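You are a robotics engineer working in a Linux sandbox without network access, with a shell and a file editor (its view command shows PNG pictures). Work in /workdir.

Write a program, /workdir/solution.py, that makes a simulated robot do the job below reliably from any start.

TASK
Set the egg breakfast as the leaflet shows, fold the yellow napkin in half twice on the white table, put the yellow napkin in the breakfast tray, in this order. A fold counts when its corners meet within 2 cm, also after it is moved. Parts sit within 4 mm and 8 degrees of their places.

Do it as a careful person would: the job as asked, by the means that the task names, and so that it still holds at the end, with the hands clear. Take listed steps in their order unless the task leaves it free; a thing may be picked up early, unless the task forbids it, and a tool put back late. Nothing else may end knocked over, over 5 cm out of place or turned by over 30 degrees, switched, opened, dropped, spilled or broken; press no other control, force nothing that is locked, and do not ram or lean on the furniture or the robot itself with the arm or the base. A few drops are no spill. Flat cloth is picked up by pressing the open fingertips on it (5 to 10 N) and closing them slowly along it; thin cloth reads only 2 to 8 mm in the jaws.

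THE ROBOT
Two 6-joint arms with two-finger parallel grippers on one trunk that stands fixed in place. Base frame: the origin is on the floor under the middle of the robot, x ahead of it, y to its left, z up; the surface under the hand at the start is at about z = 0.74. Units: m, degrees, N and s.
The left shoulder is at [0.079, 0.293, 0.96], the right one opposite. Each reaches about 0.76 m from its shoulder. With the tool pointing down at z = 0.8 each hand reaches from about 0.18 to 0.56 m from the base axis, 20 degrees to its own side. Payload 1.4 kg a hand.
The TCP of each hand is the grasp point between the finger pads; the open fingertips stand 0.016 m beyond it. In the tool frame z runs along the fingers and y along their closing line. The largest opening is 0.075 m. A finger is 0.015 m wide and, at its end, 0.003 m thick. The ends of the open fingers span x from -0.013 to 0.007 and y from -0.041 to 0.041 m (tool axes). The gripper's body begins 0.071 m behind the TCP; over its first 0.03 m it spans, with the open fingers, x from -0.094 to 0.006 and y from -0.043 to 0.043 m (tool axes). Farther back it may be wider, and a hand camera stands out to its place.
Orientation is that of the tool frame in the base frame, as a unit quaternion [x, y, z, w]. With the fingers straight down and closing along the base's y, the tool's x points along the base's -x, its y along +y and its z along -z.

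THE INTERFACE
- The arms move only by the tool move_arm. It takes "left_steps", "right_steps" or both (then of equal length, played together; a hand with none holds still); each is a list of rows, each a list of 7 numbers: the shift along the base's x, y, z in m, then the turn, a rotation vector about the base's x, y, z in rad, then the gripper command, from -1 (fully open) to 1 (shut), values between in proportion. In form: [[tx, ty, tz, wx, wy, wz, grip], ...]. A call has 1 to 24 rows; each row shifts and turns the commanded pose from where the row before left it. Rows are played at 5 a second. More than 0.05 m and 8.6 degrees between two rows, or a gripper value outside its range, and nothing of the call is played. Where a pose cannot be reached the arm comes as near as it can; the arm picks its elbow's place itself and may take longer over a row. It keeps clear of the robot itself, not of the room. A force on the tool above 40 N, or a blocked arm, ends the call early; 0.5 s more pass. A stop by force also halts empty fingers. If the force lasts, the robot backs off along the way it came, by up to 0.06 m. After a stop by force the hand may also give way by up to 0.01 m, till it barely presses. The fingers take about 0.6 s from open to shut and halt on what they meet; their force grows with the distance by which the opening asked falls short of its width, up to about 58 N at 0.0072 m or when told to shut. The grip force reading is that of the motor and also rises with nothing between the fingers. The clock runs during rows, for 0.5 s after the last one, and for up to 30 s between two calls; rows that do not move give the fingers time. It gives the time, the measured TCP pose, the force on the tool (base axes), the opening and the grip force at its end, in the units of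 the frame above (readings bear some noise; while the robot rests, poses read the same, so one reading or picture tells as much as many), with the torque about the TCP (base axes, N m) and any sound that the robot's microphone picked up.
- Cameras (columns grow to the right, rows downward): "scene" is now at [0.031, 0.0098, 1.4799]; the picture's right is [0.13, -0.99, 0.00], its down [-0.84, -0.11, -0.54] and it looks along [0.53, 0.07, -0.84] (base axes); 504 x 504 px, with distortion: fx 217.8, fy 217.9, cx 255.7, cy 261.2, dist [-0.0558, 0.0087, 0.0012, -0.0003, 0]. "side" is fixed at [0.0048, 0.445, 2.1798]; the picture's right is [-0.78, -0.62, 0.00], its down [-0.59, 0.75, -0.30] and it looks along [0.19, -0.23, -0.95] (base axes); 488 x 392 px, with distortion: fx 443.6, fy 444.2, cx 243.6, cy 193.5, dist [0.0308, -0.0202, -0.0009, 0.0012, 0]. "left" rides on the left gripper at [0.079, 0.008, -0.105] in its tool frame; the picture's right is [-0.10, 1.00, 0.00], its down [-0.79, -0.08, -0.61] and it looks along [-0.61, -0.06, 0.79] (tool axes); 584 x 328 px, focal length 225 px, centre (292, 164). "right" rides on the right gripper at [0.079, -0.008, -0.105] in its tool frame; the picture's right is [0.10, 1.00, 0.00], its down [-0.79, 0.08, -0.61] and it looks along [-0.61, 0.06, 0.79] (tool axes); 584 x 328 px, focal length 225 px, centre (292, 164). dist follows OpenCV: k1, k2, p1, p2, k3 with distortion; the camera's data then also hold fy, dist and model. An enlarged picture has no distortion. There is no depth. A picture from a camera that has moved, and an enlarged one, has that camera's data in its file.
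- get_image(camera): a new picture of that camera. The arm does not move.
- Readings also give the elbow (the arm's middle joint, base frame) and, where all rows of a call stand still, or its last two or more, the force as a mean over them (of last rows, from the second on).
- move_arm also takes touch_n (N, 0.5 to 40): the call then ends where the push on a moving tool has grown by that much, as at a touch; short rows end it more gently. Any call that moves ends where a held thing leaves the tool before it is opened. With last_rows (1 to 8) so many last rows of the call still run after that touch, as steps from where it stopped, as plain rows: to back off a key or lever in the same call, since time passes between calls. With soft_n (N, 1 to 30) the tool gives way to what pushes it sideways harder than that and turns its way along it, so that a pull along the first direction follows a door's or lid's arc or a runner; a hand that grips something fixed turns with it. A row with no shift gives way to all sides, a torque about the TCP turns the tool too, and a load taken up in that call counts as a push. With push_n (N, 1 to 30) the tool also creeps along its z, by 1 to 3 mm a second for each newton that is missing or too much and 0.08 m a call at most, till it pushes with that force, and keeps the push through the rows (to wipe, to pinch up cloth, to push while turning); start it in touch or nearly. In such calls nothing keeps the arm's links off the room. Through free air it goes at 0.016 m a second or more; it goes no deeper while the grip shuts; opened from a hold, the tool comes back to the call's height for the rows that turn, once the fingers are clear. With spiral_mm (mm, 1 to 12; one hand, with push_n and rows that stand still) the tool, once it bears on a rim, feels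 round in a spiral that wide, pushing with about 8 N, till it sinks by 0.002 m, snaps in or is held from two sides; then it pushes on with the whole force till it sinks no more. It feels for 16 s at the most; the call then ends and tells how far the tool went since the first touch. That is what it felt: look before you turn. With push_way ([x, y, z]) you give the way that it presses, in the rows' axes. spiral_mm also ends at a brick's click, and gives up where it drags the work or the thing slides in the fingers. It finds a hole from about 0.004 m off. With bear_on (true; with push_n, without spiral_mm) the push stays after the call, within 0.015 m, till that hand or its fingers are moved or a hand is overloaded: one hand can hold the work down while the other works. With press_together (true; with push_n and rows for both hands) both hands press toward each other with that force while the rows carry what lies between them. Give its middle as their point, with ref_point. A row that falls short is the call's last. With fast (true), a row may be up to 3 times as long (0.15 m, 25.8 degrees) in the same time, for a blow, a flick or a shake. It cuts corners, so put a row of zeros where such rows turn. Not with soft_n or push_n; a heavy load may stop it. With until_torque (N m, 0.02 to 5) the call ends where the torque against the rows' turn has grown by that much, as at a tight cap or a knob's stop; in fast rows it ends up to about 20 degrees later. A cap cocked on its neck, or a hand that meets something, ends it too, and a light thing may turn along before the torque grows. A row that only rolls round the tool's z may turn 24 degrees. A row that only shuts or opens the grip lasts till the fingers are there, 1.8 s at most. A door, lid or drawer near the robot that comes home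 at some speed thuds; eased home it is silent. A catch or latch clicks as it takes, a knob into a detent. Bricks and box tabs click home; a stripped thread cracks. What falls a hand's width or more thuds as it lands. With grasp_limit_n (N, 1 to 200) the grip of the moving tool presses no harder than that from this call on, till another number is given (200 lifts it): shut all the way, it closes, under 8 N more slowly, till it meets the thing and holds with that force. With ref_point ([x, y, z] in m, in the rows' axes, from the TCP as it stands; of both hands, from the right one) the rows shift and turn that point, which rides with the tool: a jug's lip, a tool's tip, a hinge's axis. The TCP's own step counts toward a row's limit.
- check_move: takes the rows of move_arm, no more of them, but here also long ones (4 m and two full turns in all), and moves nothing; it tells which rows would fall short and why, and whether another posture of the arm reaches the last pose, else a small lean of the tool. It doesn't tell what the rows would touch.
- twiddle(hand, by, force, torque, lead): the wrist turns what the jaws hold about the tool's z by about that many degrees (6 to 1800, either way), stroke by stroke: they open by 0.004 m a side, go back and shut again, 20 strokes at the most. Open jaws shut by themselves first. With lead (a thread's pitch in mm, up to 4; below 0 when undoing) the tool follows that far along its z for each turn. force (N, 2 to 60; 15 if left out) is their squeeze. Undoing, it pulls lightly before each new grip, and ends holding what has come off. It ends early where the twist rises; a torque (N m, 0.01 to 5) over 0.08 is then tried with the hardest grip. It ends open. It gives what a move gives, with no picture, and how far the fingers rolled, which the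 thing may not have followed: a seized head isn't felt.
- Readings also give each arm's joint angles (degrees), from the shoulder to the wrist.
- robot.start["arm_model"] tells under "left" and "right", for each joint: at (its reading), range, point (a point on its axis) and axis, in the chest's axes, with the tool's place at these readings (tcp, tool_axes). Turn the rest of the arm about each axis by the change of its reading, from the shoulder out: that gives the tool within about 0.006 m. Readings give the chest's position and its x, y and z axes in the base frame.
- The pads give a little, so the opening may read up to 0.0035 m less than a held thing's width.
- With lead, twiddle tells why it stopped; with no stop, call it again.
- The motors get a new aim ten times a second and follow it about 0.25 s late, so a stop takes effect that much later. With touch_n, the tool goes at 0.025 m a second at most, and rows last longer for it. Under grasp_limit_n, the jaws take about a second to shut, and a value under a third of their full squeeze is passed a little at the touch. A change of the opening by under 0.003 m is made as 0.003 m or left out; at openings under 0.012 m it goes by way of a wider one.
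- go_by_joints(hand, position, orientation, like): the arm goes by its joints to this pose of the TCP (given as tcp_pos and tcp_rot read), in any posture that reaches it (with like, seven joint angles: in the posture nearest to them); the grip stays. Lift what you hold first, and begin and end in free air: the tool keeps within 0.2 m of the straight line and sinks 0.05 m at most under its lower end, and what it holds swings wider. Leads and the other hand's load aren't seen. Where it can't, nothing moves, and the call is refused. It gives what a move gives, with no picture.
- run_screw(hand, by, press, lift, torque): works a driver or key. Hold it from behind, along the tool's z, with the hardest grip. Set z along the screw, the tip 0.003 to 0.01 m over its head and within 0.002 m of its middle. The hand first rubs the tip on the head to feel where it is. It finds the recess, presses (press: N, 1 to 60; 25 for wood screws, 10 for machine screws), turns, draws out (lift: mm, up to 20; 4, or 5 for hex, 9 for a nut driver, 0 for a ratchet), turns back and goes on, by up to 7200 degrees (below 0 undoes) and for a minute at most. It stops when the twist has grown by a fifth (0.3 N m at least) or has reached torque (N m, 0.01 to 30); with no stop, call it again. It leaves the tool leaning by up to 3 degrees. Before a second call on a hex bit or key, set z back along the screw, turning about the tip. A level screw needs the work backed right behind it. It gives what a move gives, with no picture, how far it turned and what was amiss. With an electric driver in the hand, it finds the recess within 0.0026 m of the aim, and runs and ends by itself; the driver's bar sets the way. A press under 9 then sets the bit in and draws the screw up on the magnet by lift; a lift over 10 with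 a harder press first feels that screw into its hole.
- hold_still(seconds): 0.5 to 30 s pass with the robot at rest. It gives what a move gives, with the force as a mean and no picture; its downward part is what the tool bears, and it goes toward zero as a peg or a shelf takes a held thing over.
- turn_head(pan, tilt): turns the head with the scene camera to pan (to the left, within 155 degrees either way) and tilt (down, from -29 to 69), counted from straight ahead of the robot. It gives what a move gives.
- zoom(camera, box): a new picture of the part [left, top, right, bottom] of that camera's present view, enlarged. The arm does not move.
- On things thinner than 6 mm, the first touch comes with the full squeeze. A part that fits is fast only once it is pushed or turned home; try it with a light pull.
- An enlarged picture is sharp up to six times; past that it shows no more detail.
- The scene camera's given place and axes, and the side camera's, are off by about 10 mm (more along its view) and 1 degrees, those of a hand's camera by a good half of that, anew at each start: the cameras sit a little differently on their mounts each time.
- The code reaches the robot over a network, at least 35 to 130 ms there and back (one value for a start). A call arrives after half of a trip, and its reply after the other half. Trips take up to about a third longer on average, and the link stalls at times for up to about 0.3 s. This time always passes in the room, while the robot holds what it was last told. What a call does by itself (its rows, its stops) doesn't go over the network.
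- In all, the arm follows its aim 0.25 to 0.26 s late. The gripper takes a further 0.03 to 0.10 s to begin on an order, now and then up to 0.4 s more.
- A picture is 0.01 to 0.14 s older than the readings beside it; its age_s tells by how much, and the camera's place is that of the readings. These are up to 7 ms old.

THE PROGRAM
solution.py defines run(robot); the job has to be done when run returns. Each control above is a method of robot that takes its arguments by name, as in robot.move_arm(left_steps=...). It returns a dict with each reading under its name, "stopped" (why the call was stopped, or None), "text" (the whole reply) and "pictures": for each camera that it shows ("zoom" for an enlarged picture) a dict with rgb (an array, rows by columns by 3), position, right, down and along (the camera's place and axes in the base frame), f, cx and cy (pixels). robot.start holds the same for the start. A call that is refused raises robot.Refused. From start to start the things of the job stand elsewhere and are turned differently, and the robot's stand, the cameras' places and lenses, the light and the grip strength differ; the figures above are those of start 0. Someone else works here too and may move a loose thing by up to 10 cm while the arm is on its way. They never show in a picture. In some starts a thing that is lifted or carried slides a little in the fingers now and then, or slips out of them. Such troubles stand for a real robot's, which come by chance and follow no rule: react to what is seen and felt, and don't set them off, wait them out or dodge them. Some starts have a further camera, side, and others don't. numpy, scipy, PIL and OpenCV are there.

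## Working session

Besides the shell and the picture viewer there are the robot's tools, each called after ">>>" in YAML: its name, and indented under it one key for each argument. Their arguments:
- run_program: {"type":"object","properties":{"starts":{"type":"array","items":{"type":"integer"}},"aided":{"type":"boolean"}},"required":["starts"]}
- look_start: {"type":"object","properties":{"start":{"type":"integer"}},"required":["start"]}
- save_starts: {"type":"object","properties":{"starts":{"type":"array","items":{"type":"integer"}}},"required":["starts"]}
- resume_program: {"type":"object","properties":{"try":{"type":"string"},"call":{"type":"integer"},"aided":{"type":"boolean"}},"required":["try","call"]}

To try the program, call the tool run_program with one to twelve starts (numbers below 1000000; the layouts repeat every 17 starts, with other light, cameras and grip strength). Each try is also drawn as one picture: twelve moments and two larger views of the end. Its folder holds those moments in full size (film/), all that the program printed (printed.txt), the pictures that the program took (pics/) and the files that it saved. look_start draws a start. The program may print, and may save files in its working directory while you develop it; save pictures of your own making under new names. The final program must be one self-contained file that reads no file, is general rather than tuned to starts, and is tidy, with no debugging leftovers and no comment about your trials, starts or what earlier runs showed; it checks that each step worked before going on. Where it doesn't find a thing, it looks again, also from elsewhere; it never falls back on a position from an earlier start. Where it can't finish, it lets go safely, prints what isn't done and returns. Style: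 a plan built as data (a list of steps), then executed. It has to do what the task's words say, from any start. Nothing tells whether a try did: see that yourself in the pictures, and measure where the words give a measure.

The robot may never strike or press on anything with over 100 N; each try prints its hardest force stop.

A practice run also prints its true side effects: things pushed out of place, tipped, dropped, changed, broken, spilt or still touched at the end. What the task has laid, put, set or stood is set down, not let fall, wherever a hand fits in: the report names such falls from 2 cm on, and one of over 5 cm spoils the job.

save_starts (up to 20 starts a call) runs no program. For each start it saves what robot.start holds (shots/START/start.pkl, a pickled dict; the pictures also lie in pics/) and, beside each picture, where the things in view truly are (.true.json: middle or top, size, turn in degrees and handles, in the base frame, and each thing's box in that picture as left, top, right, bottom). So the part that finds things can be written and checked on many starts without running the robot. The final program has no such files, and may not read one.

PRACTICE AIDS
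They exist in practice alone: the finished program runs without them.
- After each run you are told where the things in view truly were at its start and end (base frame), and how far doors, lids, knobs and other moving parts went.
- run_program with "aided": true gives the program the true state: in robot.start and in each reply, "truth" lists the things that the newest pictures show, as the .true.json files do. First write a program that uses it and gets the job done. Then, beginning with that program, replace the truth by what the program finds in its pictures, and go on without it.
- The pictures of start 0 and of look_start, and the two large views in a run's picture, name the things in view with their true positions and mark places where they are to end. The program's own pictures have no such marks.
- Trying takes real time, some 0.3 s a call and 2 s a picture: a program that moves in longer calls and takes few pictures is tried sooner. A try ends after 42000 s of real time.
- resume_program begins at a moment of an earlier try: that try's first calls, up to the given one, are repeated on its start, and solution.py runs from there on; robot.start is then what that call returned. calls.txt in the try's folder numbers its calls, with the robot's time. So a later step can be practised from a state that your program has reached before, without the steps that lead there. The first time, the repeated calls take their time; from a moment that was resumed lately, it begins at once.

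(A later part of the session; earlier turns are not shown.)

>>> run_program:
  starts: [356,357,358,359,360,361,362,363,364,365,366,367]
  aided: true

```text
start 356: the program ran to its end; ended at 292 s after 199 calls; force stops 0; side effects: et napkin is still touched; picture: runs/043_start356/film.png
truly, at the start (base frame, m): breakfast tray middle [0.495, -0.242, 0.751], turned -92.0 degrees; egg cup middle [0.439, -0.506, 0.765], turned 89.0 degrees; brown boiled egg middle [0.508, -0.494, 0.776], turned -90.0 degrees; egg cup middle [0.478, -0.614, 0.761], turned 131.0 degrees; white boiled egg middle [0.508, -0.426, 0.776], turned -90.0 degrees; salt shaker middle [0.583, -0.426, 0.772], turned -90.0 degrees; pepper shaker middle [0.583, -0.494, 0.772], turned -90.0 degrees; wooden egg spoon middle [0.353, -0.461, 0.756], turned -90.0 degrees; yellow napkin middle [0.473, 0.112, 0.742], its own corners [[0.623, -0.089, 0.74], [0.678, 0.26, 0.74], [0.321, 0.312, 0.74], [0.267, -0.033, 0.74]], 100% lying open; white table top [0.596, -0.39, 0.74], turned 90.0 degrees; breakfast tray top [0.437, -0.24, 0.746], turned -92.0 degrees; egg cup tray middle [0.458, -0.46, 0.748], turned -90.0 degrees
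truly, at the end (base frame, m): breakfast tray middle [0.495, -0.242, 0.751], turned -92.0 degrees; egg cup middle [0.439, -0.506, 0.765], turned 89.0 degrees; brown boiled egg middle [0.508, -0.494, 0.776], turned -90.0 degrees; egg cup middle [0.478, -0.614, 0.761], turned 131.0 degrees; white boiled egg middle [0.508, -0.426, 0.776], turned -90.0 degrees; salt shaker middle [0.583, -0.426, 0.772], turned -90.0 degrees; pepper shaker middle [0.583, -0.494, 0.772], turned -90.0 degrees; wooden egg spoon middle [0.353, -0.461, 0.756], turned -90.0 degrees; yellow napkin middle [0.521, 0.119, 0.841], its own corners [[0.411, -0.031, 0.74], [0.457, 0.243, 0.74], [0.532, 0.3, 0.977], [0.539, -0.033, 0.973]], 30% lying open; white table top [0.596, -0.39, 0.74], turned 90.0 degrees; breakfast tray top [0.437, -0.24, 0.746], turned -92.0 degrees; leaflet middle [0.807, -0.169, 0.873], turned -88.0 degrees
ended: the left arm cannot reach there

start 357: the program ran to its end; ended at 529 s after 314 calls; force stops 0; side effects: et napkin is still touched; picture: runs/043_start357/film.png
truly, at the start (base frame, m): breakfast tray middle [0.46, -0.02, 0.751], turned -96.0 degrees; egg cup middle [0.412, -0.222, 0.765], turned -91.0 degrees; brown boiled egg middle [0.511, -0.377, 0.768], turned -163.0 degrees; egg cup middle [0.43, -0.411, 0.761], turned 118.0 degrees; white boiled egg middle [0.487, -0.224, 0.776], turned -91.0 degrees; salt shaker middle [0.562, -0.225, 0.772], turned -91.0 degrees; pepper shaker middle [0.561, -0.293, 0.772], turned -91.0 degrees; wooden egg spoon middle [0.331, -0.256, 0.756], turned -91.0 degrees; yellow napkin middle [0.44, 0.291, 0.742], its own corners [[0.619, 0.115, 0.74], [0.62, 0.469, 0.74], [0.26, 0.465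, 0.74], [0.259, 0.116, 0.74]], 100% lying open; white table top [0.596, -0.19, 0.74], turned 90.0 degrees; breakfast tray top [0.403, -0.014, 0.746], turned -96.0 degrees; egg cup tray middle [0.436, -0.257, 0.748], turned -91.0 degrees
truly, at the end (base frame, m): breakfast tray middle [0.46, -0.022, 0.751], turned -96.0 degrees; egg cup middle [0.412, -0.222, 0.765], turned -91.0 degrees; brown boiled egg middle [0.511, -0.377, 0.768], turned -163.0 degrees; egg cup middle [0.43, -0.411, 0.761], turned 118.0 degrees; white boiled egg middle [0.487, -0.224, 0.776], turned -91.0 degrees; salt shaker middle [0.562, -0.225, 0.772], turned -91.0 degrees; pepper shaker middle [0.561, -0.293, 0.772], turned -91.0 degrees; wooden egg spoon middle [0.331, -0.256, 0.756], turned -91.0 degrees; yellow napkin middle [0.577, 0.233, 0.827], its own corners [[0.456, 0.183, 0.746], [0.565, 0.369, 0.759], [0.589, 0.267, 1.039], [0.518, 0.194, 0.745]], 20% lying open; white table top [0.596, -0.19, 0.74], turned 90.0 degrees; breakfast tray top [0.402, -0.016, 0.746], turned -96.0 degrees; leaflet middle [0.8, 0.016, 0.873], turned -98.0 degrees
truly, parts that move: door lever turns from 0 (shut) to 40 (open) degrees: -0 at the start, -0 to -0 on the way, -0 at the end
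ended: the napkin's second corner cannot be gripped

start 358: the program ran to its end; ended at 277 s after 150 calls; force stops 0; side effects: et napkin is still touched; picture: runs/043_start358/film.png
truly, at the start (base frame, m): breakfast tray middle [0.444, -0.028, 0.751], turned -95.0 degrees; egg cup middle [0.431, -0.229, 0.765], turned -87.0 degrees; brown boiled egg middle [0.509, -0.293, 0.776], turned -87.0 degrees; egg cup middle [0.434, -0.297, 0.765], turned -87.0 degrees; white boiled egg middle [0.424, -0.413, 0.768], turned 34.0 degrees; salt shaker middle [0.58, -0.22, 0.772], turned -87.0 degrees; pepper shaker middle [0.584, -0.288, 0.772], turned -87.0 degrees; wooden egg spoon middle [0.353, -0.268, 0.756], turned -87.0 degrees; yellow napkin middle [0.444, 0.319, 0.742], its own corners [[0.623, 0.143, 0.74], [0.624, 0.496, 0.74], [0.264, 0.493, 0.74], [0.263, 0.144, 0.74]], 100% lying open; white table top [0.596, -0.19, 0.74], turned 90.0 degrees; breakfast tray top [0.387, -0.024, 0.746], turned -95.0 degrees; egg cup tray middle [0.457, -0.261, 0.748], turned -87.0 degrees
truly, at the end (base frame, m): breakfast tray middle [0.444, -0.028, 0.751], turned -95.0 degrees; egg cup middle [0.431, -0.229, 0.765], turned -87.0 degrees; brown boiled egg middle [0.509, -0.293, 0.776], turned -87.0 degrees; egg cup middle [0.434, -0.297, 0.765], turned -87.0 degrees; white boiled egg middle [0.424, -0.413, 0.768], turned 34.0 degrees; salt shaker middle [0.58, -0.22, 0.772], turned -87.0 degrees; pepper shaker middle [0.584, -0.288, 0.772], turned -87.0 degrees; wooden egg spoon middle [0.353, -0.268, 0.756], turned -87.0 degrees; yellow napkin middle [0.541, 0.233, 0.82], its own corners [[0.416, 0.161, 0.74], [0.486, 0.328, 0.74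], [0.568, 0.256, 1.041], [0.421, 0.183, 0.74]], 28% lying open; white table top [0.596, -0.19, 0.74], turned 90.0 degrees; breakfast tray top [0.387, -0.024, 0.746], turned -95.0 degrees; leaflet middle [0.786, -0.02, 0.873], turned -86.0 degrees; egg cup tray middle [0.457, -0.261, 0.748], turned -87.0 degrees
ended: the napkin's second corner cannot be gripped

start 359: the program ran to its end; ended at 516 s after 331 calls; force stops 0; side effects: et napkin is still touched; picture: runs/043_start359/film.png
truly, at the start (base frame, m): breakfast tray middle [0.522, -0.155, 0.751], turned -84.0 degrees; egg cup middle [0.528, -0.554, 0.761], turned 168.0 degrees; brown boiled egg middle [0.538, -0.445, 0.776], turned -94.0 degrees; egg cup middle [0.465, -0.41, 0.765], turned 130.0 degrees; white boiled egg middle [0.542, -0.377, 0.776], turned -94.0 degrees; salt shaker middle [0.617, -0.382, 0.772], turned -94.0 degrees; pepper shaker middle [0.613, -0.45, 0.772], turned -94.0 degrees; wooden egg spoon middle [0.385, -0.401, 0.756], turned -94.0 degrees; yellow napkin middle [0.515, 0.129, 0.742], its own corners [[0.693, -0.049, 0.74], [0.696, 0.305, 0.74], [0.336, 0.304, 0.74], [0.333, -0.045, 0.74]], 100% lying open; white table top [0.646, -0.34, 0.74], turned 90.0 degrees; breakfast tray top [0.465, -0.162, 0.746], turned -84.0 degrees; egg cup tray middle [0.49, -0.407, 0.748], turned -94.0 degrees
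truly, at the end (base frame, m): breakfast tray middle [0.521, -0.163, 0.751], turned -83.0 degrees; egg cup middle [0.528, -0.554, 0.761], turned 168.0 degrees; brown boiled egg middle [0.538, -0.445, 0.776], turned -94.0 degrees; egg cup middle [0.465, -0.41, 0.765], turned 130.0 degrees; white boiled egg middle [0.542, -0.377, 0.776], turned -94.0 degrees; salt shaker middle [0.617, -0.382, 0.772], turned -94.0 degrees; pepper shaker middle [0.613, -0.45, 0.772], turned -94.0 degrees; wooden egg spoon middle [0.385, -0.401, 0.756], turned -94.0 degrees; yellow napkin middle [0.626, 0.078, 0.825], its own corners [[0.506, 0.006, 0.74], [0.66, 0.274, 0.791], [0.632, 0.091, 1.038], [0.524, 0.018, 0.741]], 25% lying open; white table top [0.646, -0.34, 0.74], turned 90.0 degrees; breakfast tray top [0.464, -0.17, 0.746], turned -83.0 degrees; leaflet middle [0.84, -0.128, 0.873], turned -85.0 degrees; egg cup tray middle [0.49, -0.407, 0.748], turned -94.0 degrees
ended: the napkin's second corner cannot be gripped

start 360: the program ran to its end; ended at 258 s after 170 calls; force stops 0; side effects: et napkin is still touched; picture: runs/043_start360/film.png
truly, at the start (base frame, m): breakfast tray middle [0.502, -0.083, 0.751], turned -82.0 degrees; egg cup middle [0.483, -0.276, 0.765], turned -90.0 degrees; brown boiled egg middle [0.47, -0.344, 0.772], turned -161.0 degrees; egg cup middle [0.489, -0.45, 0.761], turned -88.0 degrees; white boiled egg middle [0.558, -0.276, 0.776], turned -90.0 degrees; salt shaker middle [0.633, -0.276, 0.772], turned -90.0 degrees; pepper shaker middle [0.633, -0.344, 0.772], turned -90.0 degrees; wooden egg spoon middle [0.403, -0.311, 0.756], turned -90.0 degrees; yellow napkin middle [0.484, 0.279,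 0.742], its own corners [[0.669, 0.109, 0.74], [0.657, 0.463, 0.74], [0.298, 0.447, 0.74], [0.309, 0.098, 0.74]], 100% lying open; white table top [0.646, -0.24, 0.74], turned 90.0 degrees; breakfast tray top [0.445, -0.091, 0.746], turned -82.0 degrees; egg cup tray middle [0.508, -0.31, 0.748], turned -90.0 degrees
truly, at the end (base frame, m): breakfast tray middle [0.502, -0.083, 0.751], turned -82.0 degrees; egg cup middle [0.483, -0.276, 0.765], turned -90.0 degrees; brown boiled egg middle [0.47, -0.344, 0.772], turned -161.0 degrees; egg cup middle [0.489, -0.45, 0.761], turned -88.0 degrees; white boiled egg middle [0.558, -0.276, 0.776], turned -90.0 degrees; salt shaker middle [0.633, -0.276, 0.772], turned -90.0 degrees; pepper shaker middle [0.633, -0.344, 0.772], turned -90.0 degrees; wooden egg spoon middle [0.403, -0.311, 0.756], turned -90.0 degrees; yellow napkin middle [0.526, 0.287, 0.837], its own corners [[0.423, 0.136, 0.74], [0.451, 0.426, 0.742], [0.512, 0.457, 0.979], [0.55, 0.11, 0.955]], 30% lying open; white table top [0.646, -0.24, 0.74], turned 90.0 degrees; breakfast tray top [0.445, -0.091, 0.746], turned -82.0 degrees; leaflet middle [0.865, -0.086, 0.873], turned -89.0 degrees
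ended: the left arm cannot reach there

start 361: the program ran to its end; ended at 371 s after 233 calls; force stops 0; side effects: et napkin is still touched; picture: runs/043_start361/film.png
truly, at the start (base frame, m): breakfast tray middle [0.393, -0.063, 0.751], turned -92.0 degrees; egg cup middle [0.384, -0.296, 0.765], turned 29.0 degrees; brown boiled egg middle [0.45, -0.438, 0.768], turned 110.0 degrees; egg cup middle [0.37, -0.423, 0.761], turned -35.0 degrees; white boiled egg middle [0.461, -0.27, 0.776], turned -89.0 degrees; salt shaker middle [0.536, -0.268, 0.772], turned -89.0 degrees; pepper shaker middle [0.537, -0.336, 0.772], turned -89.0 degrees; wooden egg spoon middle [0.306, -0.308, 0.756], turned -89.0 degrees; yellow napkin middle [0.409, 0.259, 0.742], its own corners [[0.607, 0.104, 0.74], [0.567, 0.456, 0.74], [0.21, 0.412, 0.74], [0.249, 0.064, 0.74]], 100% lying open; white table top [0.546, -0.24, 0.74], turned 90.0 degrees; breakfast tray top [0.336, -0.061, 0.746], turned -92.0 degrees; egg cup tray middle [0.411, -0.305, 0.748], turned -89.0 degrees
truly, at the end (base frame, m): breakfast tray middle [0.393, -0.063, 0.751], turned -92.0 degrees; egg cup middle [0.384, -0.296, 0.765], turned 29.0 degrees; brown boiled egg middle [0.45, -0.438, 0.768], turned 110.0 degrees; egg cup middle [0.37, -0.423, 0.761], turned -35.0 degrees; white boiled egg middle [0.461, -0.27, 0.776], turned -89.0 degrees; salt shaker middle [0.536, -0.268, 0.772], turned -89.0 degrees; pepper shaker middle [0.537, -0.336, 0.772], turned -89.0 degrees; wooden egg spoon middle [0.306, -0.308, 0.756], turned -89.0 degrees; yellow napkin middle [0.568, 0.175, 0.825], its own corners [[0.423, 0.135, 0.74], [0.622, 0.34, 0.771], [0.586, 0.191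, 1.042], [0.451, 0.173, 0.751]], 24% lying open; white table top [0.546, -0.24, 0.74], turned 90.0 degrees; breakfast tray top [0.336, -0.061, 0.746], turned -92.0 degrees; leaflet middle [0.76, -0.092, 0.873], turned -96.0 degrees; egg cup tray middle [0.411, -0.305, 0.748], turned -89.0 degrees
truly, parts that move: door lever turns from 0 (shut) to 40 (open) degrees: -0 at the start, -0 to -0 on the way, -0 at the end
ended: the napkin's second corner cannot be gripped

start 362: the program ran to its end; ended at 274 s after 181 calls; force stops 0; side effects: et napkin is still touched; picture: runs/043_start362/film.png
truly, at the start (base frame, m): breakfast tray middle [0.479, -0.115, 0.751], turned -90.0 degrees; egg cup middle [0.425, -0.315, 0.765], turned -91.0 degrees; brown boiled egg middle [0.51, -0.504, 0.768], turned 26.0 degrees; egg cup middle [0.423, -0.383, 0.765], turned -91.0 degrees; white boiled egg middle [0.5, -0.317, 0.776], turned -91.0 degrees; salt shaker middle [0.575, -0.319, 0.772], turned -91.0 degrees; pepper shaker middle [0.573, -0.387, 0.772], turned -91.0 degrees; wooden egg spoon middle [0.344, -0.348, 0.756], turned -91.0 degrees; yellow napkin middle [0.443, 0.202, 0.742], its own corners [[0.612, 0.016, 0.74], [0.632, 0.369, 0.74], [0.273, 0.386, 0.74], [0.252, 0.038, 0.74]], 100% lying open; white table top [0.596, -0.29, 0.74], turned 90.0 degrees; breakfast tray top [0.421, -0.115, 0.746], turned -90.0 degrees; egg cup tray middle [0.449, -0.35, 0.748], turned -91.0 degrees
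truly, at the end (base frame, m): breakfast tray middle [0.479, -0.115, 0.751], turned -90.0 degrees; egg cup middle [0.425, -0.315, 0.765], turned -91.0 degrees; brown boiled egg middle [0.51, -0.504, 0.768], turned 26.0 degrees; egg cup middle [0.423, -0.383, 0.765], turned -91.0 degrees; white boiled egg middle [0.5, -0.317, 0.776], turned -91.0 degrees; salt shaker middle [0.575, -0.319, 0.772], turned -91.0 degrees; pepper shaker middle [0.573, -0.387, 0.772], turned -91.0 degrees; wooden egg spoon middle [0.344, -0.348, 0.756], turned -91.0 degrees; yellow napkin middle [0.523, 0.218, 0.839], its own corners [[0.454, 0.032, 0.74], [0.441, 0.382, 0.74], [0.528, 0.394, 0.977], [0.536, 0.054, 0.956]], 34% lying open; white table top [0.596, -0.29, 0.74], turned 90.0 degrees; breakfast tray top [0.421, -0.115, 0.746], turned -90.0 degrees; leaflet middle [0.79, -0.091, 0.873], turned -93.0 degrees
ended: the left arm cannot reach there

start 363: the program ran to its end; ended at 289 s after 183 calls; force stops 0; side effects: et napkin is still touched; picture: runs/043_start363/film.png
truly, at the start (base frame, m): breakfast tray middle [0.467, -0.162, 0.751], turned -89.0 degrees; egg cup middle [0.482, -0.537, 0.761], turned -26.0 degrees; brown boiled egg middle [0.508, -0.444, 0.776], turned -90.0 degrees; egg cup middle [0.407, -0.39, 0.765], turned 98.0 degrees; white boiled egg middle [0.407, -0.529, 0.768], turned 108.0 degrees; salt shaker middle [0.583, -0.376, 0.772], turned -90.0 degrees; pepper shaker middle [0.583, -0.444, 0.772], turned -90.0 degrees; wooden egg spoon middle [0.353, -0.41, 0.756], turned -90.0 degrees; yellow napkin middle [0.442, 0.173, 0.742], its own corners [[0.633, 0.011, 0.74], [0.608, 0.363, 0.74], [0.25, 0.334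, 0.74], [0.274, -0.014, 0.74]], 100% lying open; white table top [0.596, -0.34, 0.74], turned 90.0 degrees; breakfast tray top [0.409, -0.162, 0.746], turned -89.0 degrees; egg cup tray middle [0.458, -0.41, 0.748], turned -90.0 degrees
truly, at the end (base frame, m): breakfast tray middle [0.467, -0.162, 0.751], turned -89.0 degrees; egg cup middle [0.482, -0.537, 0.761], turned -26.0 degrees; brown boiled egg middle [0.508, -0.444, 0.776], turned -90.0 degrees; egg cup middle [0.407, -0.39, 0.765], turned 98.0 degrees; white boiled egg middle [0.407, -0.529, 0.768], turned 108.0 degrees; salt shaker middle [0.583, -0.376, 0.772], turned -90.0 degrees; pepper shaker middle [0.583, -0.444, 0.772], turned -90.0 degrees; wooden egg spoon middle [0.353, -0.41, 0.756], turned -90.0 degrees; yellow napkin middle [0.546, 0.079, 0.819], its own corners [[0.431, 0.013, 0.74], [0.439, 0.186, 0.763], [0.561, 0.094, 1.036], [0.46, 0.016, 0.743]], 26% lying open; white table top [0.596, -0.34, 0.74], turned 90.0 degrees; breakfast tray top [0.409, -0.162, 0.746], turned -89.0 degrees; leaflet middle [0.786, -0.091, 0.873], turned -91.0 degrees; egg cup tray middle [0.458, -0.41, 0.748], turned -90.0 degrees
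ended: the napkin's second corner cannot be gripped

start 364: the program ran to its end; ended at 387 s after 244 calls; force stops 0; side effects: et napkin is still touched; picture: runs/043_start364/film.png
truly, at the start (base frame, m): breakfast tray middle [0.455, -0.119, 0.751], turned -85.0 degrees; egg cup middle [0.497, -0.467, 0.761], turned 11.0 degrees; brown boiled egg middle [0.508, -0.394, 0.776], turned -90.0 degrees; egg cup middle [0.425, -0.366, 0.765], turned 97.0 degrees; white boiled egg middle [0.508, -0.326, 0.776], turned -90.0 degrees; salt shaker middle [0.583, -0.326, 0.772], turned -90.0 degrees; pepper shaker middle [0.583, -0.394, 0.772], turned -90.0 degrees; wooden egg spoon middle [0.353, -0.361, 0.756], turned -90.0 degrees; yellow napkin middle [0.462, 0.224, 0.742], its own corners [[0.63, 0.038, 0.74], [0.651, 0.391, 0.74], [0.292, 0.408, 0.74], [0.271, 0.06, 0.74]], 100% lying open; white table top [0.596, -0.29, 0.74], turned 90.0 degrees; breakfast tray top [0.398, -0.124, 0.746], turned -85.0 degrees; egg cup tray middle [0.458, -0.36, 0.748], turned -90.0 degrees
truly, at the end (base frame, m): breakfast tray middle [0.455, -0.119, 0.751], turned -85.0 degrees; egg cup middle [0.497, -0.467, 0.761], turned 11.0 degrees; brown boiled egg middle [0.508, -0.394, 0.776], turned -90.0 degrees; egg cup middle [0.425, -0.366, 0.765], turned 97.0 degrees; white boiled egg middle [0.508, -0.326, 0.776], turned -90.0 degrees; salt shaker middle [0.583, -0.326, 0.772], turned -90.0 degrees; pepper shaker middle [0.583, -0.394, 0.772], turned -90.0 degrees; wooden egg spoon middle [0.353, -0.361, 0.756], turned -90.0 degrees; yellow napkin middle [0.524, 0.148, 0.819], its own corners [[0.406, 0.074, 0.74], [0.441, 0.289, 0.76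], [0.547, 0.175, 1.037], [0.445, 0.077, 0.741]], 28% lying open; white table top [0.596, -0.29, 0.74], turned 90.0 degrees; breakfast tray top [0.398, -0.124, 0.746], turned -85.0 degrees; leaflet middle [0.763, -0.124, 0.873], turned -93.0 degrees
ended: the napkin's second corner cannot be gripped

start 365: the program ran to its end; ended at 332 s after 193 calls; force stops 0; side effects: et napkin is still touched; picture: runs/043_start365/film.png
truly, at the start (base frame, m): breakfast tray middle [0.491, -0.028, 0.751], turned -94.0 degrees; egg cup middle [0.415, -0.246, 0.765], turned -81.0 degrees; brown boiled egg middle [0.512, -0.378, 0.763], turned 29.0 degrees; egg cup middle [0.426, -0.313, 0.765], turned -81.0 degrees; white boiled egg middle [0.49, -0.235, 0.776], turned -81.0 degrees; salt shaker middle [0.564, -0.223, 0.772], turned -81.0 degrees; pepper shaker middle [0.574, -0.291, 0.772], turned -81.0 degrees; wooden egg spoon middle [0.342, -0.292, 0.756], turned -81.0 degrees; yellow napkin middle [0.48, 0.325, 0.742], its own corners [[0.667, 0.157, 0.74], [0.652, 0.51, 0.74], [0.292, 0.491, 0.74], [0.307, 0.142, 0.74]], 100% lying open; white table top [0.596, -0.19, 0.74], turned 90.0 degrees; breakfast tray top [0.434, -0.025, 0.746], turned -94.0 degrees; egg cup tray middle [0.445, -0.276, 0.748], turned -81.0 degrees
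truly, at the end (base frame, m): breakfast tray middle [0.491, -0.028, 0.751], turned -94.0 degrees; egg cup middle [0.415, -0.246, 0.765], turned -81.0 degrees; brown boiled egg middle [0.512, -0.378, 0.763], turned 29.0 degrees; egg cup middle [0.426, -0.313, 0.765], turned -81.0 degrees; white boiled egg middle [0.49, -0.235, 0.776], turned -81.0 degrees; salt shaker middle [0.564, -0.223, 0.772], turned -81.0 degrees; pepper shaker middle [0.574, -0.291, 0.772], turned -81.0 degrees; wooden egg spoon middle [0.342, -0.292, 0.756], turned -81.0 degrees; yellow napkin middle [0.594, 0.218, 0.822], its own corners [[0.465, 0.161, 0.741], [0.547, 0.329, 0.743], [0.607, 0.235, 1.037], [0.479, 0.179, 0.744]], 25% lying open; white table top [0.596, -0.19, 0.74], turned 90.0 degrees; breakfast tray top [0.434, -0.025, 0.746], turned -94.0 degrees; leaflet middle [0.807, -0.002, 0.873], turned -88.0 degrees
ended: the napkin's second corner cannot be gripped

start 366: the program ran to its end; ended at 212 s after 126 calls; force stops 0; side effects: et napkin is still touched; picture: runs/043_start366/film.png
truly, at the start (base frame, m): breakfast tray middle [0.526, -0.123, 0.751], turned -92.0 degrees; egg cup middle [0.513, -0.317, 0.765], turned -172.0 degrees; brown boiled egg middle [0.451, -0.481, 0.768], turned -64.0 degrees; egg cup middle [0.496, -0.393, 0.765], turned -89.0 degrees; white boiled egg middle [0.549, -0.484, 0.768], turned -4.0 degrees; salt shaker middle [0.645, -0.323, 0.772], turned -89.0 degrees; pepper shaker middle [0.646, -0.391, 0.772], turned -89.0 degrees; wooden egg spoon middle [0.416, -0.36, 0.756], turned -89.0 degrees; yellow napkin middle [0.529, 0.217, 0.742], its own corners [[0.695, 0.029, 0.74], [0.72, 0.382,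 0.74], [0.361, 0.403, 0.74], [0.336, 0.055, 0.74]], 100% lying open; white table top [0.646, -0.29, 0.74], turned 90.0 degrees; breakfast tray top [0.469, -0.121, 0.746], turned -92.0 degrees; egg cup tray middle [0.521, -0.359, 0.748], turned -89.0 degrees
truly, at the end (base frame, m): breakfast tray middle [0.526, -0.123, 0.751], turned -92.0 degrees; egg cup middle [0.513, -0.317, 0.765], turned -172.0 degrees; brown boiled egg middle [0.451, -0.481, 0.768], turned -64.0 degrees; egg cup middle [0.496, -0.393, 0.765], turned -89.0 degrees; white boiled egg middle [0.549, -0.484, 0.768], turned -4.0 degrees; salt shaker middle [0.645, -0.323, 0.772], turned -89.0 degrees; pepper shaker middle [0.646, -0.391, 0.772], turned -89.0 degrees; wooden egg spoon middle [0.416, -0.36, 0.756], turned -89.0 degrees; yellow napkin middle [0.496, 0.168, 0.817], its own corners [[0.375, 0.085, 0.74], [0.412, 0.328, 0.769], [0.516, 0.185, 1.04], [0.389, 0.096, 0.742]], 31% lying open; white table top [0.646, -0.29, 0.74], turned 90.0 degrees; breakfast tray top [0.469, -0.121, 0.746], turned -92.0 degrees
ended: the napkin's second corner cannot be gripped

start 367: the program ran to its end; ended at 406 s after 276 calls; force stops 0; side effects: none; picture: runs/043_start367/film.png
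truly, at the start (base frame, m): breakfast tray middle [0.525, -0.217, 0.751], turned -93.0 degrees; egg cup middle [0.482, -0.416, 0.765], turned -89.0 degrees; brown boiled egg middle [0.56, -0.587, 0.768], turned 35.0 degrees; egg cup middle [0.452, -0.602, 0.761], turned 121.0 degrees; white boiled egg middle [0.512, -0.475, 0.772], turned -4.0 degrees; salt shaker middle [0.632, -0.412, 0.772], turned -89.0 degrees; pepper shaker middle [0.634, -0.48, 0.772], turned -89.0 degrees; wooden egg spoon middle [0.403, -0.453, 0.756], turned -89.0 degrees; yellow napkin middle [0.523, 0.123, 0.742], its own corners [[0.702, -0.053, 0.74], [0.703, 0.3, 0.74], [0.343, 0.298, 0.74], [0.341, -0.052, 0.74]], 100% lying open; white table top [0.646, -0.39, 0.74], turned 90.0 degrees; breakfast tray top [0.467, -0.214, 0.746], turned -93.0 degrees; egg cup tray middle [0.508, -0.45, 0.748], turned -89.0 degrees
truly, at the end (base frame, m): breakfast tray middle [0.523, -0.221, 0.751], turned -92.0 degrees; egg cup middle [0.482, -0.416, 0.765], turned -89.0 degrees; brown boiled egg middle [0.56, -0.587, 0.768], turned 35.0 degrees; egg cup middle [0.452, -0.602, 0.761], turned 121.0 degrees; white boiled egg middle [0.512, -0.475, 0.772], turned -4.0 degrees; salt shaker middle [0.632, -0.412, 0.772], turned -89.0 degrees; pepper shaker middle [0.634, -0.48, 0.772], turned -89.0 degrees; wooden egg spoon middle [0.403, -0.453, 0.756], turned -89.0 degrees; yellow napkin middle [0.496, 0.097, 0.745], its own corners [[0.415, -0.076, 0.74], [0.423, 0.275, 0.74], [0.413, 0.261, 0.74], [0.445, -0.077, 0.743]], 46% lying open; white table top [0.646, -0.39, 0.74], turned 90.0 degrees; breakfast tray top [0.465, -0.219, 0.746], turned -92.0 degrees
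```

```bash
cd /workdir; ls; ls runs | tail -30; wc -l src/p*.py
```

```text
build.sh
lab
mont.py
old
pics
runs
shots
solution.py
src
start0
tmp
tmp2
041_start338
041_start339
041_start340
041_start341
041_start342
041_start343
042_start344
042_start345
042_start346
042_start347
042_start348
042_start349
042_start350
042_start351
042_start352
042_start353
042_start354
042_start355
043_start356
043_start357
043_start358
043_start359
043_start360
043_start361
043_start362
043_start363
043_start364
043_start365
043_start366
043_start367
   145 src/p1_math.py
   263 src/p2_vision.py
   325 src/p3_shapes.py
   286 src/p4_robot.py
   133 src/p5_belief.py
    71 src/p6_find.py
   135 src/p7_cell.py
   532 src/p8_parts.py
   113 src/p9a_napkin_sight.py
   179 src/p9b_hands.py
   612 src/p9c_folder.py
    63 src/p9d_job.py
  2857 total
```

```bash
cd /workdir; for d in runs/043_start*; do echo "== $d"; grep -E "HELD|FREE|SEEN|pinned" $d/log.txt | cut -c1-260; done
```

```text
== runs/043_start356
[105 t=167 r=937] HELD 0 side [[382, -71, 0], [409, 286, 0], [417, 283, 21], [392, -70, 26]] [406, -34, 16] [381, -67, 0]
[108 t=172 r=990] FREE 0 side [[383, -71, 0], [409, 287, 0], [417, 284, 21], [381, -61, 3]]
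[111 t=176 r=1028] SEEN 0 [4, 0] [2, 0, 2] [[383, -71, 0], [409, 287, 0], [417, 284, 21], [381, -61, 3]]
[153 t=225 r=1552] HELD 1 steep [[417, -63, 0], [440, 286, 0], [448, 286, 20], [436, -58, 21]] [438, -32, 15] [413, -53, 0]
[159 t=231 r=1624] FREE 1 steep [[389, -56, 0], [443, 289, 0], [448, 286, 20], [404, -51, 5]]
[162 t=234 r=1658] SEEN 1 [0, 14] [-24, -2, 2] [[389, -56, 0], [443, 289, 0], [448, 286, 19], [404, -51, 5]]
== runs/043_start357
[131 t=220 r=1236] HELD 0 steep [[389, 140, 0], [413, 485, 0], [423, 482, 23], [403, 131, 21]] [416, 165, 16] [390, 145, 0]
[137 t=227 r=1308] FREE 0 steep [[355, 145, 0], [415, 486, 0], [422, 482, 22], [362, 143, 5]]
[140 t=231 r=1347] SEEN 0 [3, 12] [-34, 9, 2] [[355, 145, 0], [415, 486, 0], [422, 482, 22], [362, 143, 5]]
[182 t=287 r=2062] HELD 1 side [[416, 157, 0], [431, 501, 0], [441, 498, 22], [435, 167, 18]] [443, 183, 21] [418, 162, 0]
[185 t=292 r=2117] FREE 1 side [[405, 151, 0], [433, 501, 0], [440, 498, 22], [410, 158, 1]]
[188 t=296 r=2157] SEEN 1 [32, 9] [-12, -5, 2] [[405, 151, 0], [433, 501, 0], [440, 497, 22], [410, 158, 1]]
[268 t=431 r=3746] HELD 2 steep [[503, 143, 0], [507, 471, 0], [519, 477, 22], [538, 185, 7]] [524, 197, 22] [499, 154, 0]
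[274 t=437 r=3845] FREE 2 steep [[454, 147, 1], [508, 471, 0], [519, 477, 22], [498, 174, 1]]
[278 t=444 r=3941] SEEN 2 [0, 5] [-43, -12, 2] [[454, 147, 1], [508, 471, 0], [518, 476, 22], [498, 174, 1]]
== runs/043_start358
[104 t=179 r=1054] HELD 0 steep [[430, 123, 0], [411, 477, 0], [424, 476, 22], [456, 124, 24]] [455, 153, 17] [430, 130, 0]
[110 t=186 r=1144] FREE 0 steep [[426, 124, 0], [411, 477, 0], [424, 476, 22], [435, 126, 8]]
[113 t=190 r=1194] SEEN 0 [6, 13] [0, 1, 2] [[426, 124, 0], [411, 477, 0], [424, 476, 22], [435, 126, 8]]
== runs/043_start359
[116 t=189 r=1109] HELD 0 side [[389, -4, 0], [377, 351, 0], [396, 351, 21], [411, -3, 13]] [423, 22, 17] [397, 4, 0]
[119 t=194 r=1160] FREE 0 side [[389, -4, 0], [377, 351, 0], [395, 351, 21], [405, 0, 1]]
[122 t=198 r=1201] SEEN 0 [4, 11] [-1, -3, 2] [[389, -4, 0], [377, 351, 0], [395, 351, 21], [405, 0, 1]]
[198 t=295 r=2320] HELD 1 steep [[426, -9, 0], [432, 320, 0], [448, 323, 20], [460, -13, 7]] [461, 5, 17] [435, -6, 0]
[204 t=302 r=2393] FREE 1 steep [[394, -5, 0], [434, 322, 0], [448, 323, 20], [423, -15, 5]]
[207 t=306 r=2430] SEEN 1 [5, 13] [-35, 3, 2] [[394, -5, 0], [434, 322, 0], [447, 324, 20], [423, -15, 5]]
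[293 t=430 r=3818] HELD 2 side [[493, -35, 0], [503, 280, 0], [519, 286, 20], [515, -36, 15]] [527, -1, 20] [500, -31, 0]
[296 t=435 r=3883] FREE 2 side [[493, -35, 0], [502, 280, 0], [519, 286, 20], [512, -39, 0]]
[299 t=440 r=3953] SEEN 2 [0, 8] [0, -2, 2] [[493, -35, 0], [502, 280, 0], [519, 286, 20], [512, -39, 0]]
== runs/043_start360
[104 t=162 r=958] HELD 0 steep [[412, 92, 0], [393, 449, 0], [400, 447, 23], [435, 93, 16]] [439, 121, 16] [415, 101, 0]
[110 t=169 r=1050] FREE 0 steep [[372, 94, 0], [397, 451, 0], [399, 447, 23], [385, 100, 4]]
[112 t=173 r=1089] UNSEEN the napkin's hem is not to be seen
== runs/043_start361
[92 t=150 r=888] HELD 0 steep [[415, 89, 0], [406, 448, 0], [413, 447, 23], [426, 88, 18]] [446, 116, 18] [420, 92, 0]
[98 t=157 r=983] FREE 0 steep [[372, 96, 0], [411, 453, 0], [413, 449, 22], [373, 105, 4]]
[100 t=161 r=1025] UNSEEN the napkin's corner is not where it should be
[143 t=216 r=1643] HELD 1 side [[433, 112, 0], [433, 471, 0], [441, 473, 23], [459, 129, 10]] [459, 137, 17] [434, 116, 0]
[146 t=220 r=1683] FREE 1 side [[433, 112, 0], [433, 471, 0], [441, 473, 22], [453, 131, 12]]
[149 t=226 r=1748] SEEN 1 [0, 0] [3, 1, 2] [[433, 112, 0], [433, 472, 0], [441, 474, 22], [453, 132, 12]]
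[191 t=281 r=2508] HELD 2 steep [[448, 59, 0], [489, 406, 0], [496, 408, 22], [466, 77, 19]] [478, 88, 18] [452, 67, 0]
[197 t=288 r=2591] FREE 2 steep [[401, 62, 0], [487, 405, 0], [496, 408, 22], [420, 88, 2]]
[199 t=292 r=2622] UNSEEN the napkin's corner is not where it should be
== runs/043_start362
[102 t=167 r=939] HELD 0 side [[398, 33, 0], [401, 390, 0], [411, 386, 20], [413, 27, 18]] [424, 66, 17] [398, 40, 0]
[105 t=172 r=990] FREE 0 side [[397, 35, 0], [400, 391, 0], [411, 386, 20], [404, 33, 2]]
[108 t=175 r=1029] SEEN 0 [0, 6] [0, 0, 2] [[397, 35, 0], [400, 391, 0], [411, 386, 20], [404, 33, 2]]
[150 t=226 r=1571] HELD 1 steep [[431, 10, 0], [426, 359, 0], [439, 354, 19], [463, 15, 30]] [459, 39, 18] [431, 18, 0]
[156 t=232 r=1639] FREE 1 steep [[408, 20, 0], [427, 361, 0], [439, 354, 19], [427, 29, 20]]
[159 t=235 r=1671] SEEN 1 [6, 14] [-21, 6, 2] [[408, 20, 0], [427, 361, 0], [438, 354, 19], [427, 29, 20]]
== runs/043_start363
[92 t=149 r=871] HELD 0 side [[395, -8, 0], [398, 351, 0], [410, 340, 21], [412, -12, 21]] [425, 18, 16] [398, -6, 0]
[95 t=153 r=932] FREE 0 side [[396, -8, 0], [398, 351, 0], [410, 340, 20], [402, -4, 5]]
[98 t=157 r=970] SEEN 0 [7, 4] [0, 0, 2] [[396, -8, 0], [398, 351, 0], [410, 340, 20], [402, -4, 5]]
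[140 t=206 r=1480] HELD 1 steep [[447, -30, 0], [416, 323, 0], [428, 313, 21], [483, -17, 1]] [474, -7, 16] [448, -29, 0]
[146 t=213 r=1551] FREE 1 steep [[423, -24, 0], [419, 328, 0], [428, 313, 21], [457, -11, 1]]
[149 t=216 r=1576] SEEN 1 [1, 0] [-22, 5, 2] [[423, -24, 0], [419, 328, 0], [428, 314, 21], [457, -11, 1]]
== runs/043_start364
[90 t=150 r=886] HELD 0 steep [[395, 35, 0], [395, 392, 0], [414, 389, 19], [416, 34, 28]] [421, 72, 18] [395, 37, 0]
[96 t=157 r=987] FREE 0 steep [[375, 39, 0], [397, 394, 0], [414, 389, 19], [390, 39, 11]]
[99 t=160 r=1024] SEEN 0 [0, 12] [-18, 3, 2] [[375, 39, 0], [397, 394, 0], [414, 389, 19], [390, 39, 11]]
[152 t=238 r=1790] HELD 1 side [[397, 34, 0], [403, 391, 0], [421, 387, 18], [415, 41, 1]] [422, 82, 18] [396, 37, 0]
[155 t=242 r=1872] FREE 1 side [[395, 37, 0], [402, 392, 0], [421, 387, 18], [409, 47, 1]]
[158 t=246 r=1930] SEEN 1 [4, 15] [2, 3, 2] [[395, 37, 0], [402, 392, 0], [421, 387, 18], [409, 47, 1]]
[200 t=299 r=2571] HELD 2 steep [[431, 38, 0], [430, 394, 0], [446, 390, 19], [479, 48, 1]] [454, 63, 17] [429, 40, 0]
[206 t=306 r=2644] FREE 2 steep [[405, 48, 0], [432, 396, 0], [446, 390, 18], [445, 55, 1]]
[209 t=309 r=2672] SEEN 2 [12, 17] [-21, 10, 2] [[405, 48, 0], [431, 397, 0], [446, 390, 18], [445, 55, 1]]
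== runs/043_start365
[97 t=162 r=980] HELD 0 steep [[429, 118, 1], [419, 469, 0], [433, 466, 20], [461, 111, 28]] [465, 155, 20] [440, 120, 0]
[103 t=168 r=1066] FREE 0 steep [[420, 122, 2], [419, 469, 0], [433, 466, 19], [438, 121, 6]]
[106 t=173 r=1122] SEEN 0 [0, 16] [-18, 9, 2] [[420, 122, 2], [418, 470, 0], [433, 466, 19], [438, 121, 6]]
[151 t=238 r=1826] HELD 1 side [[472, 111, 5], [415, 456, 0], [431, 456, 19], [499, 128, 6]] [491, 159, 13] [467, 117, 0]
[154 t=243 r=1904] FREE 1 side [[473, 111, 3], [415, 456, 0], [431, 456, 19], [492, 127, 1]]
[157 t=247 r=1970] SEEN 1 [9, 0] [6, 3, 2] [[473, 111, 3], [414, 456, 0], [431, 456, 19], [492, 127, 1]]
== runs/043_start366
[85 t=128 r=777] HELD 0 side [[376, 58, 0], [379, 411, 0], [394, 405, 20], [407, 54, 12]] [410, 86, 18] [383, 60, 0]
[88 t=133 r=821] FREE 0 side [[375, 61, 0], [379, 411, 0], [394, 406, 20], [395, 62, 1]]
[91 t=136 r=854] SEEN 0 [3, 5] [-5, 5, 2] [[375, 61, 0], [379, 411, 0], [394, 406, 19], [395, 62, 1]]
== runs/043_start367
[90 t=138 r=815] HELD 0 side [[387, -81, 0], [407, 278, 0], [415, 269, 20], [416, -90, 24]] [421, -50, 18] [394, -80, 0]
[93 t=145 r=901] FREE 0 side [[388, -78, 0], [407, 280, 0], [415, 270, 20], [393, -68, 3]]
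[96 t=149 r=949] SEEN 0 [8, 5] [-4, 5, 2] [[388, -78, 0], [407, 281, 0], [415, 271, 20], [393, -68, 3]]
[138 t=197 r=1454] HELD 1 steep [[386, -67, 0], [398, 285, 0], [407, 280, 20], [419, -74, 17]] [412, -38, 15] [386, -63, 0]
[144 t=203 r=1521] FREE 1 steep [[383, -66, 0], [399, 286, 0], [407, 280, 20], [402, -63, 5]]
[147 t=206 r=1552] SEEN 1 [4, 14] [-2, 0, 2] [[383, -66, 0], [398, 286, 0], [407, 280, 20], [402, -63, 5]]
[189 t=254 r=2198] HELD 2 side [[419, -80, 0], [414, 272, 0], [426, 268, 19], [455, -83, 12]] [442, -54, 15] [416, -75, 0]
[192 t=262 r=2264] FREE 2 side [[418, -77, 0], [413, 273, 0], [426, 269, 19], [450, -77, 0]]
[195 t=265 r=2301] SEEN 2 [2, 18] [3, 1, 2] [[418, -77, 0], [413, 274, 0], [426, 269, 19], [450, -77, 0]]
[253 t=353 r=3114] HELD 3 pin [[413, -74, 0], [423, 277, 0], [432, 271, 20], [447, -74, 7]] [434, -13, 17] [410, -69, 0]
[261 t=369 r=3339] pinned [1, 0, 6] [[416, -77, 0], [423, 275, 0], [413, 261, 0], [448, -78, 3]]
[267 t=384 r=3445] FREE 3 pin [[415, -76, 0], [423, 275, 0], [413, 261, 0], [445, -77, 3]]
[273 t=399 r=3496] SEEN 3 [0, 0] [9, -16, 2] [[415, -76, 0], [423, 275, 0], [413, 261, 0], [445, -77, 3]]
```

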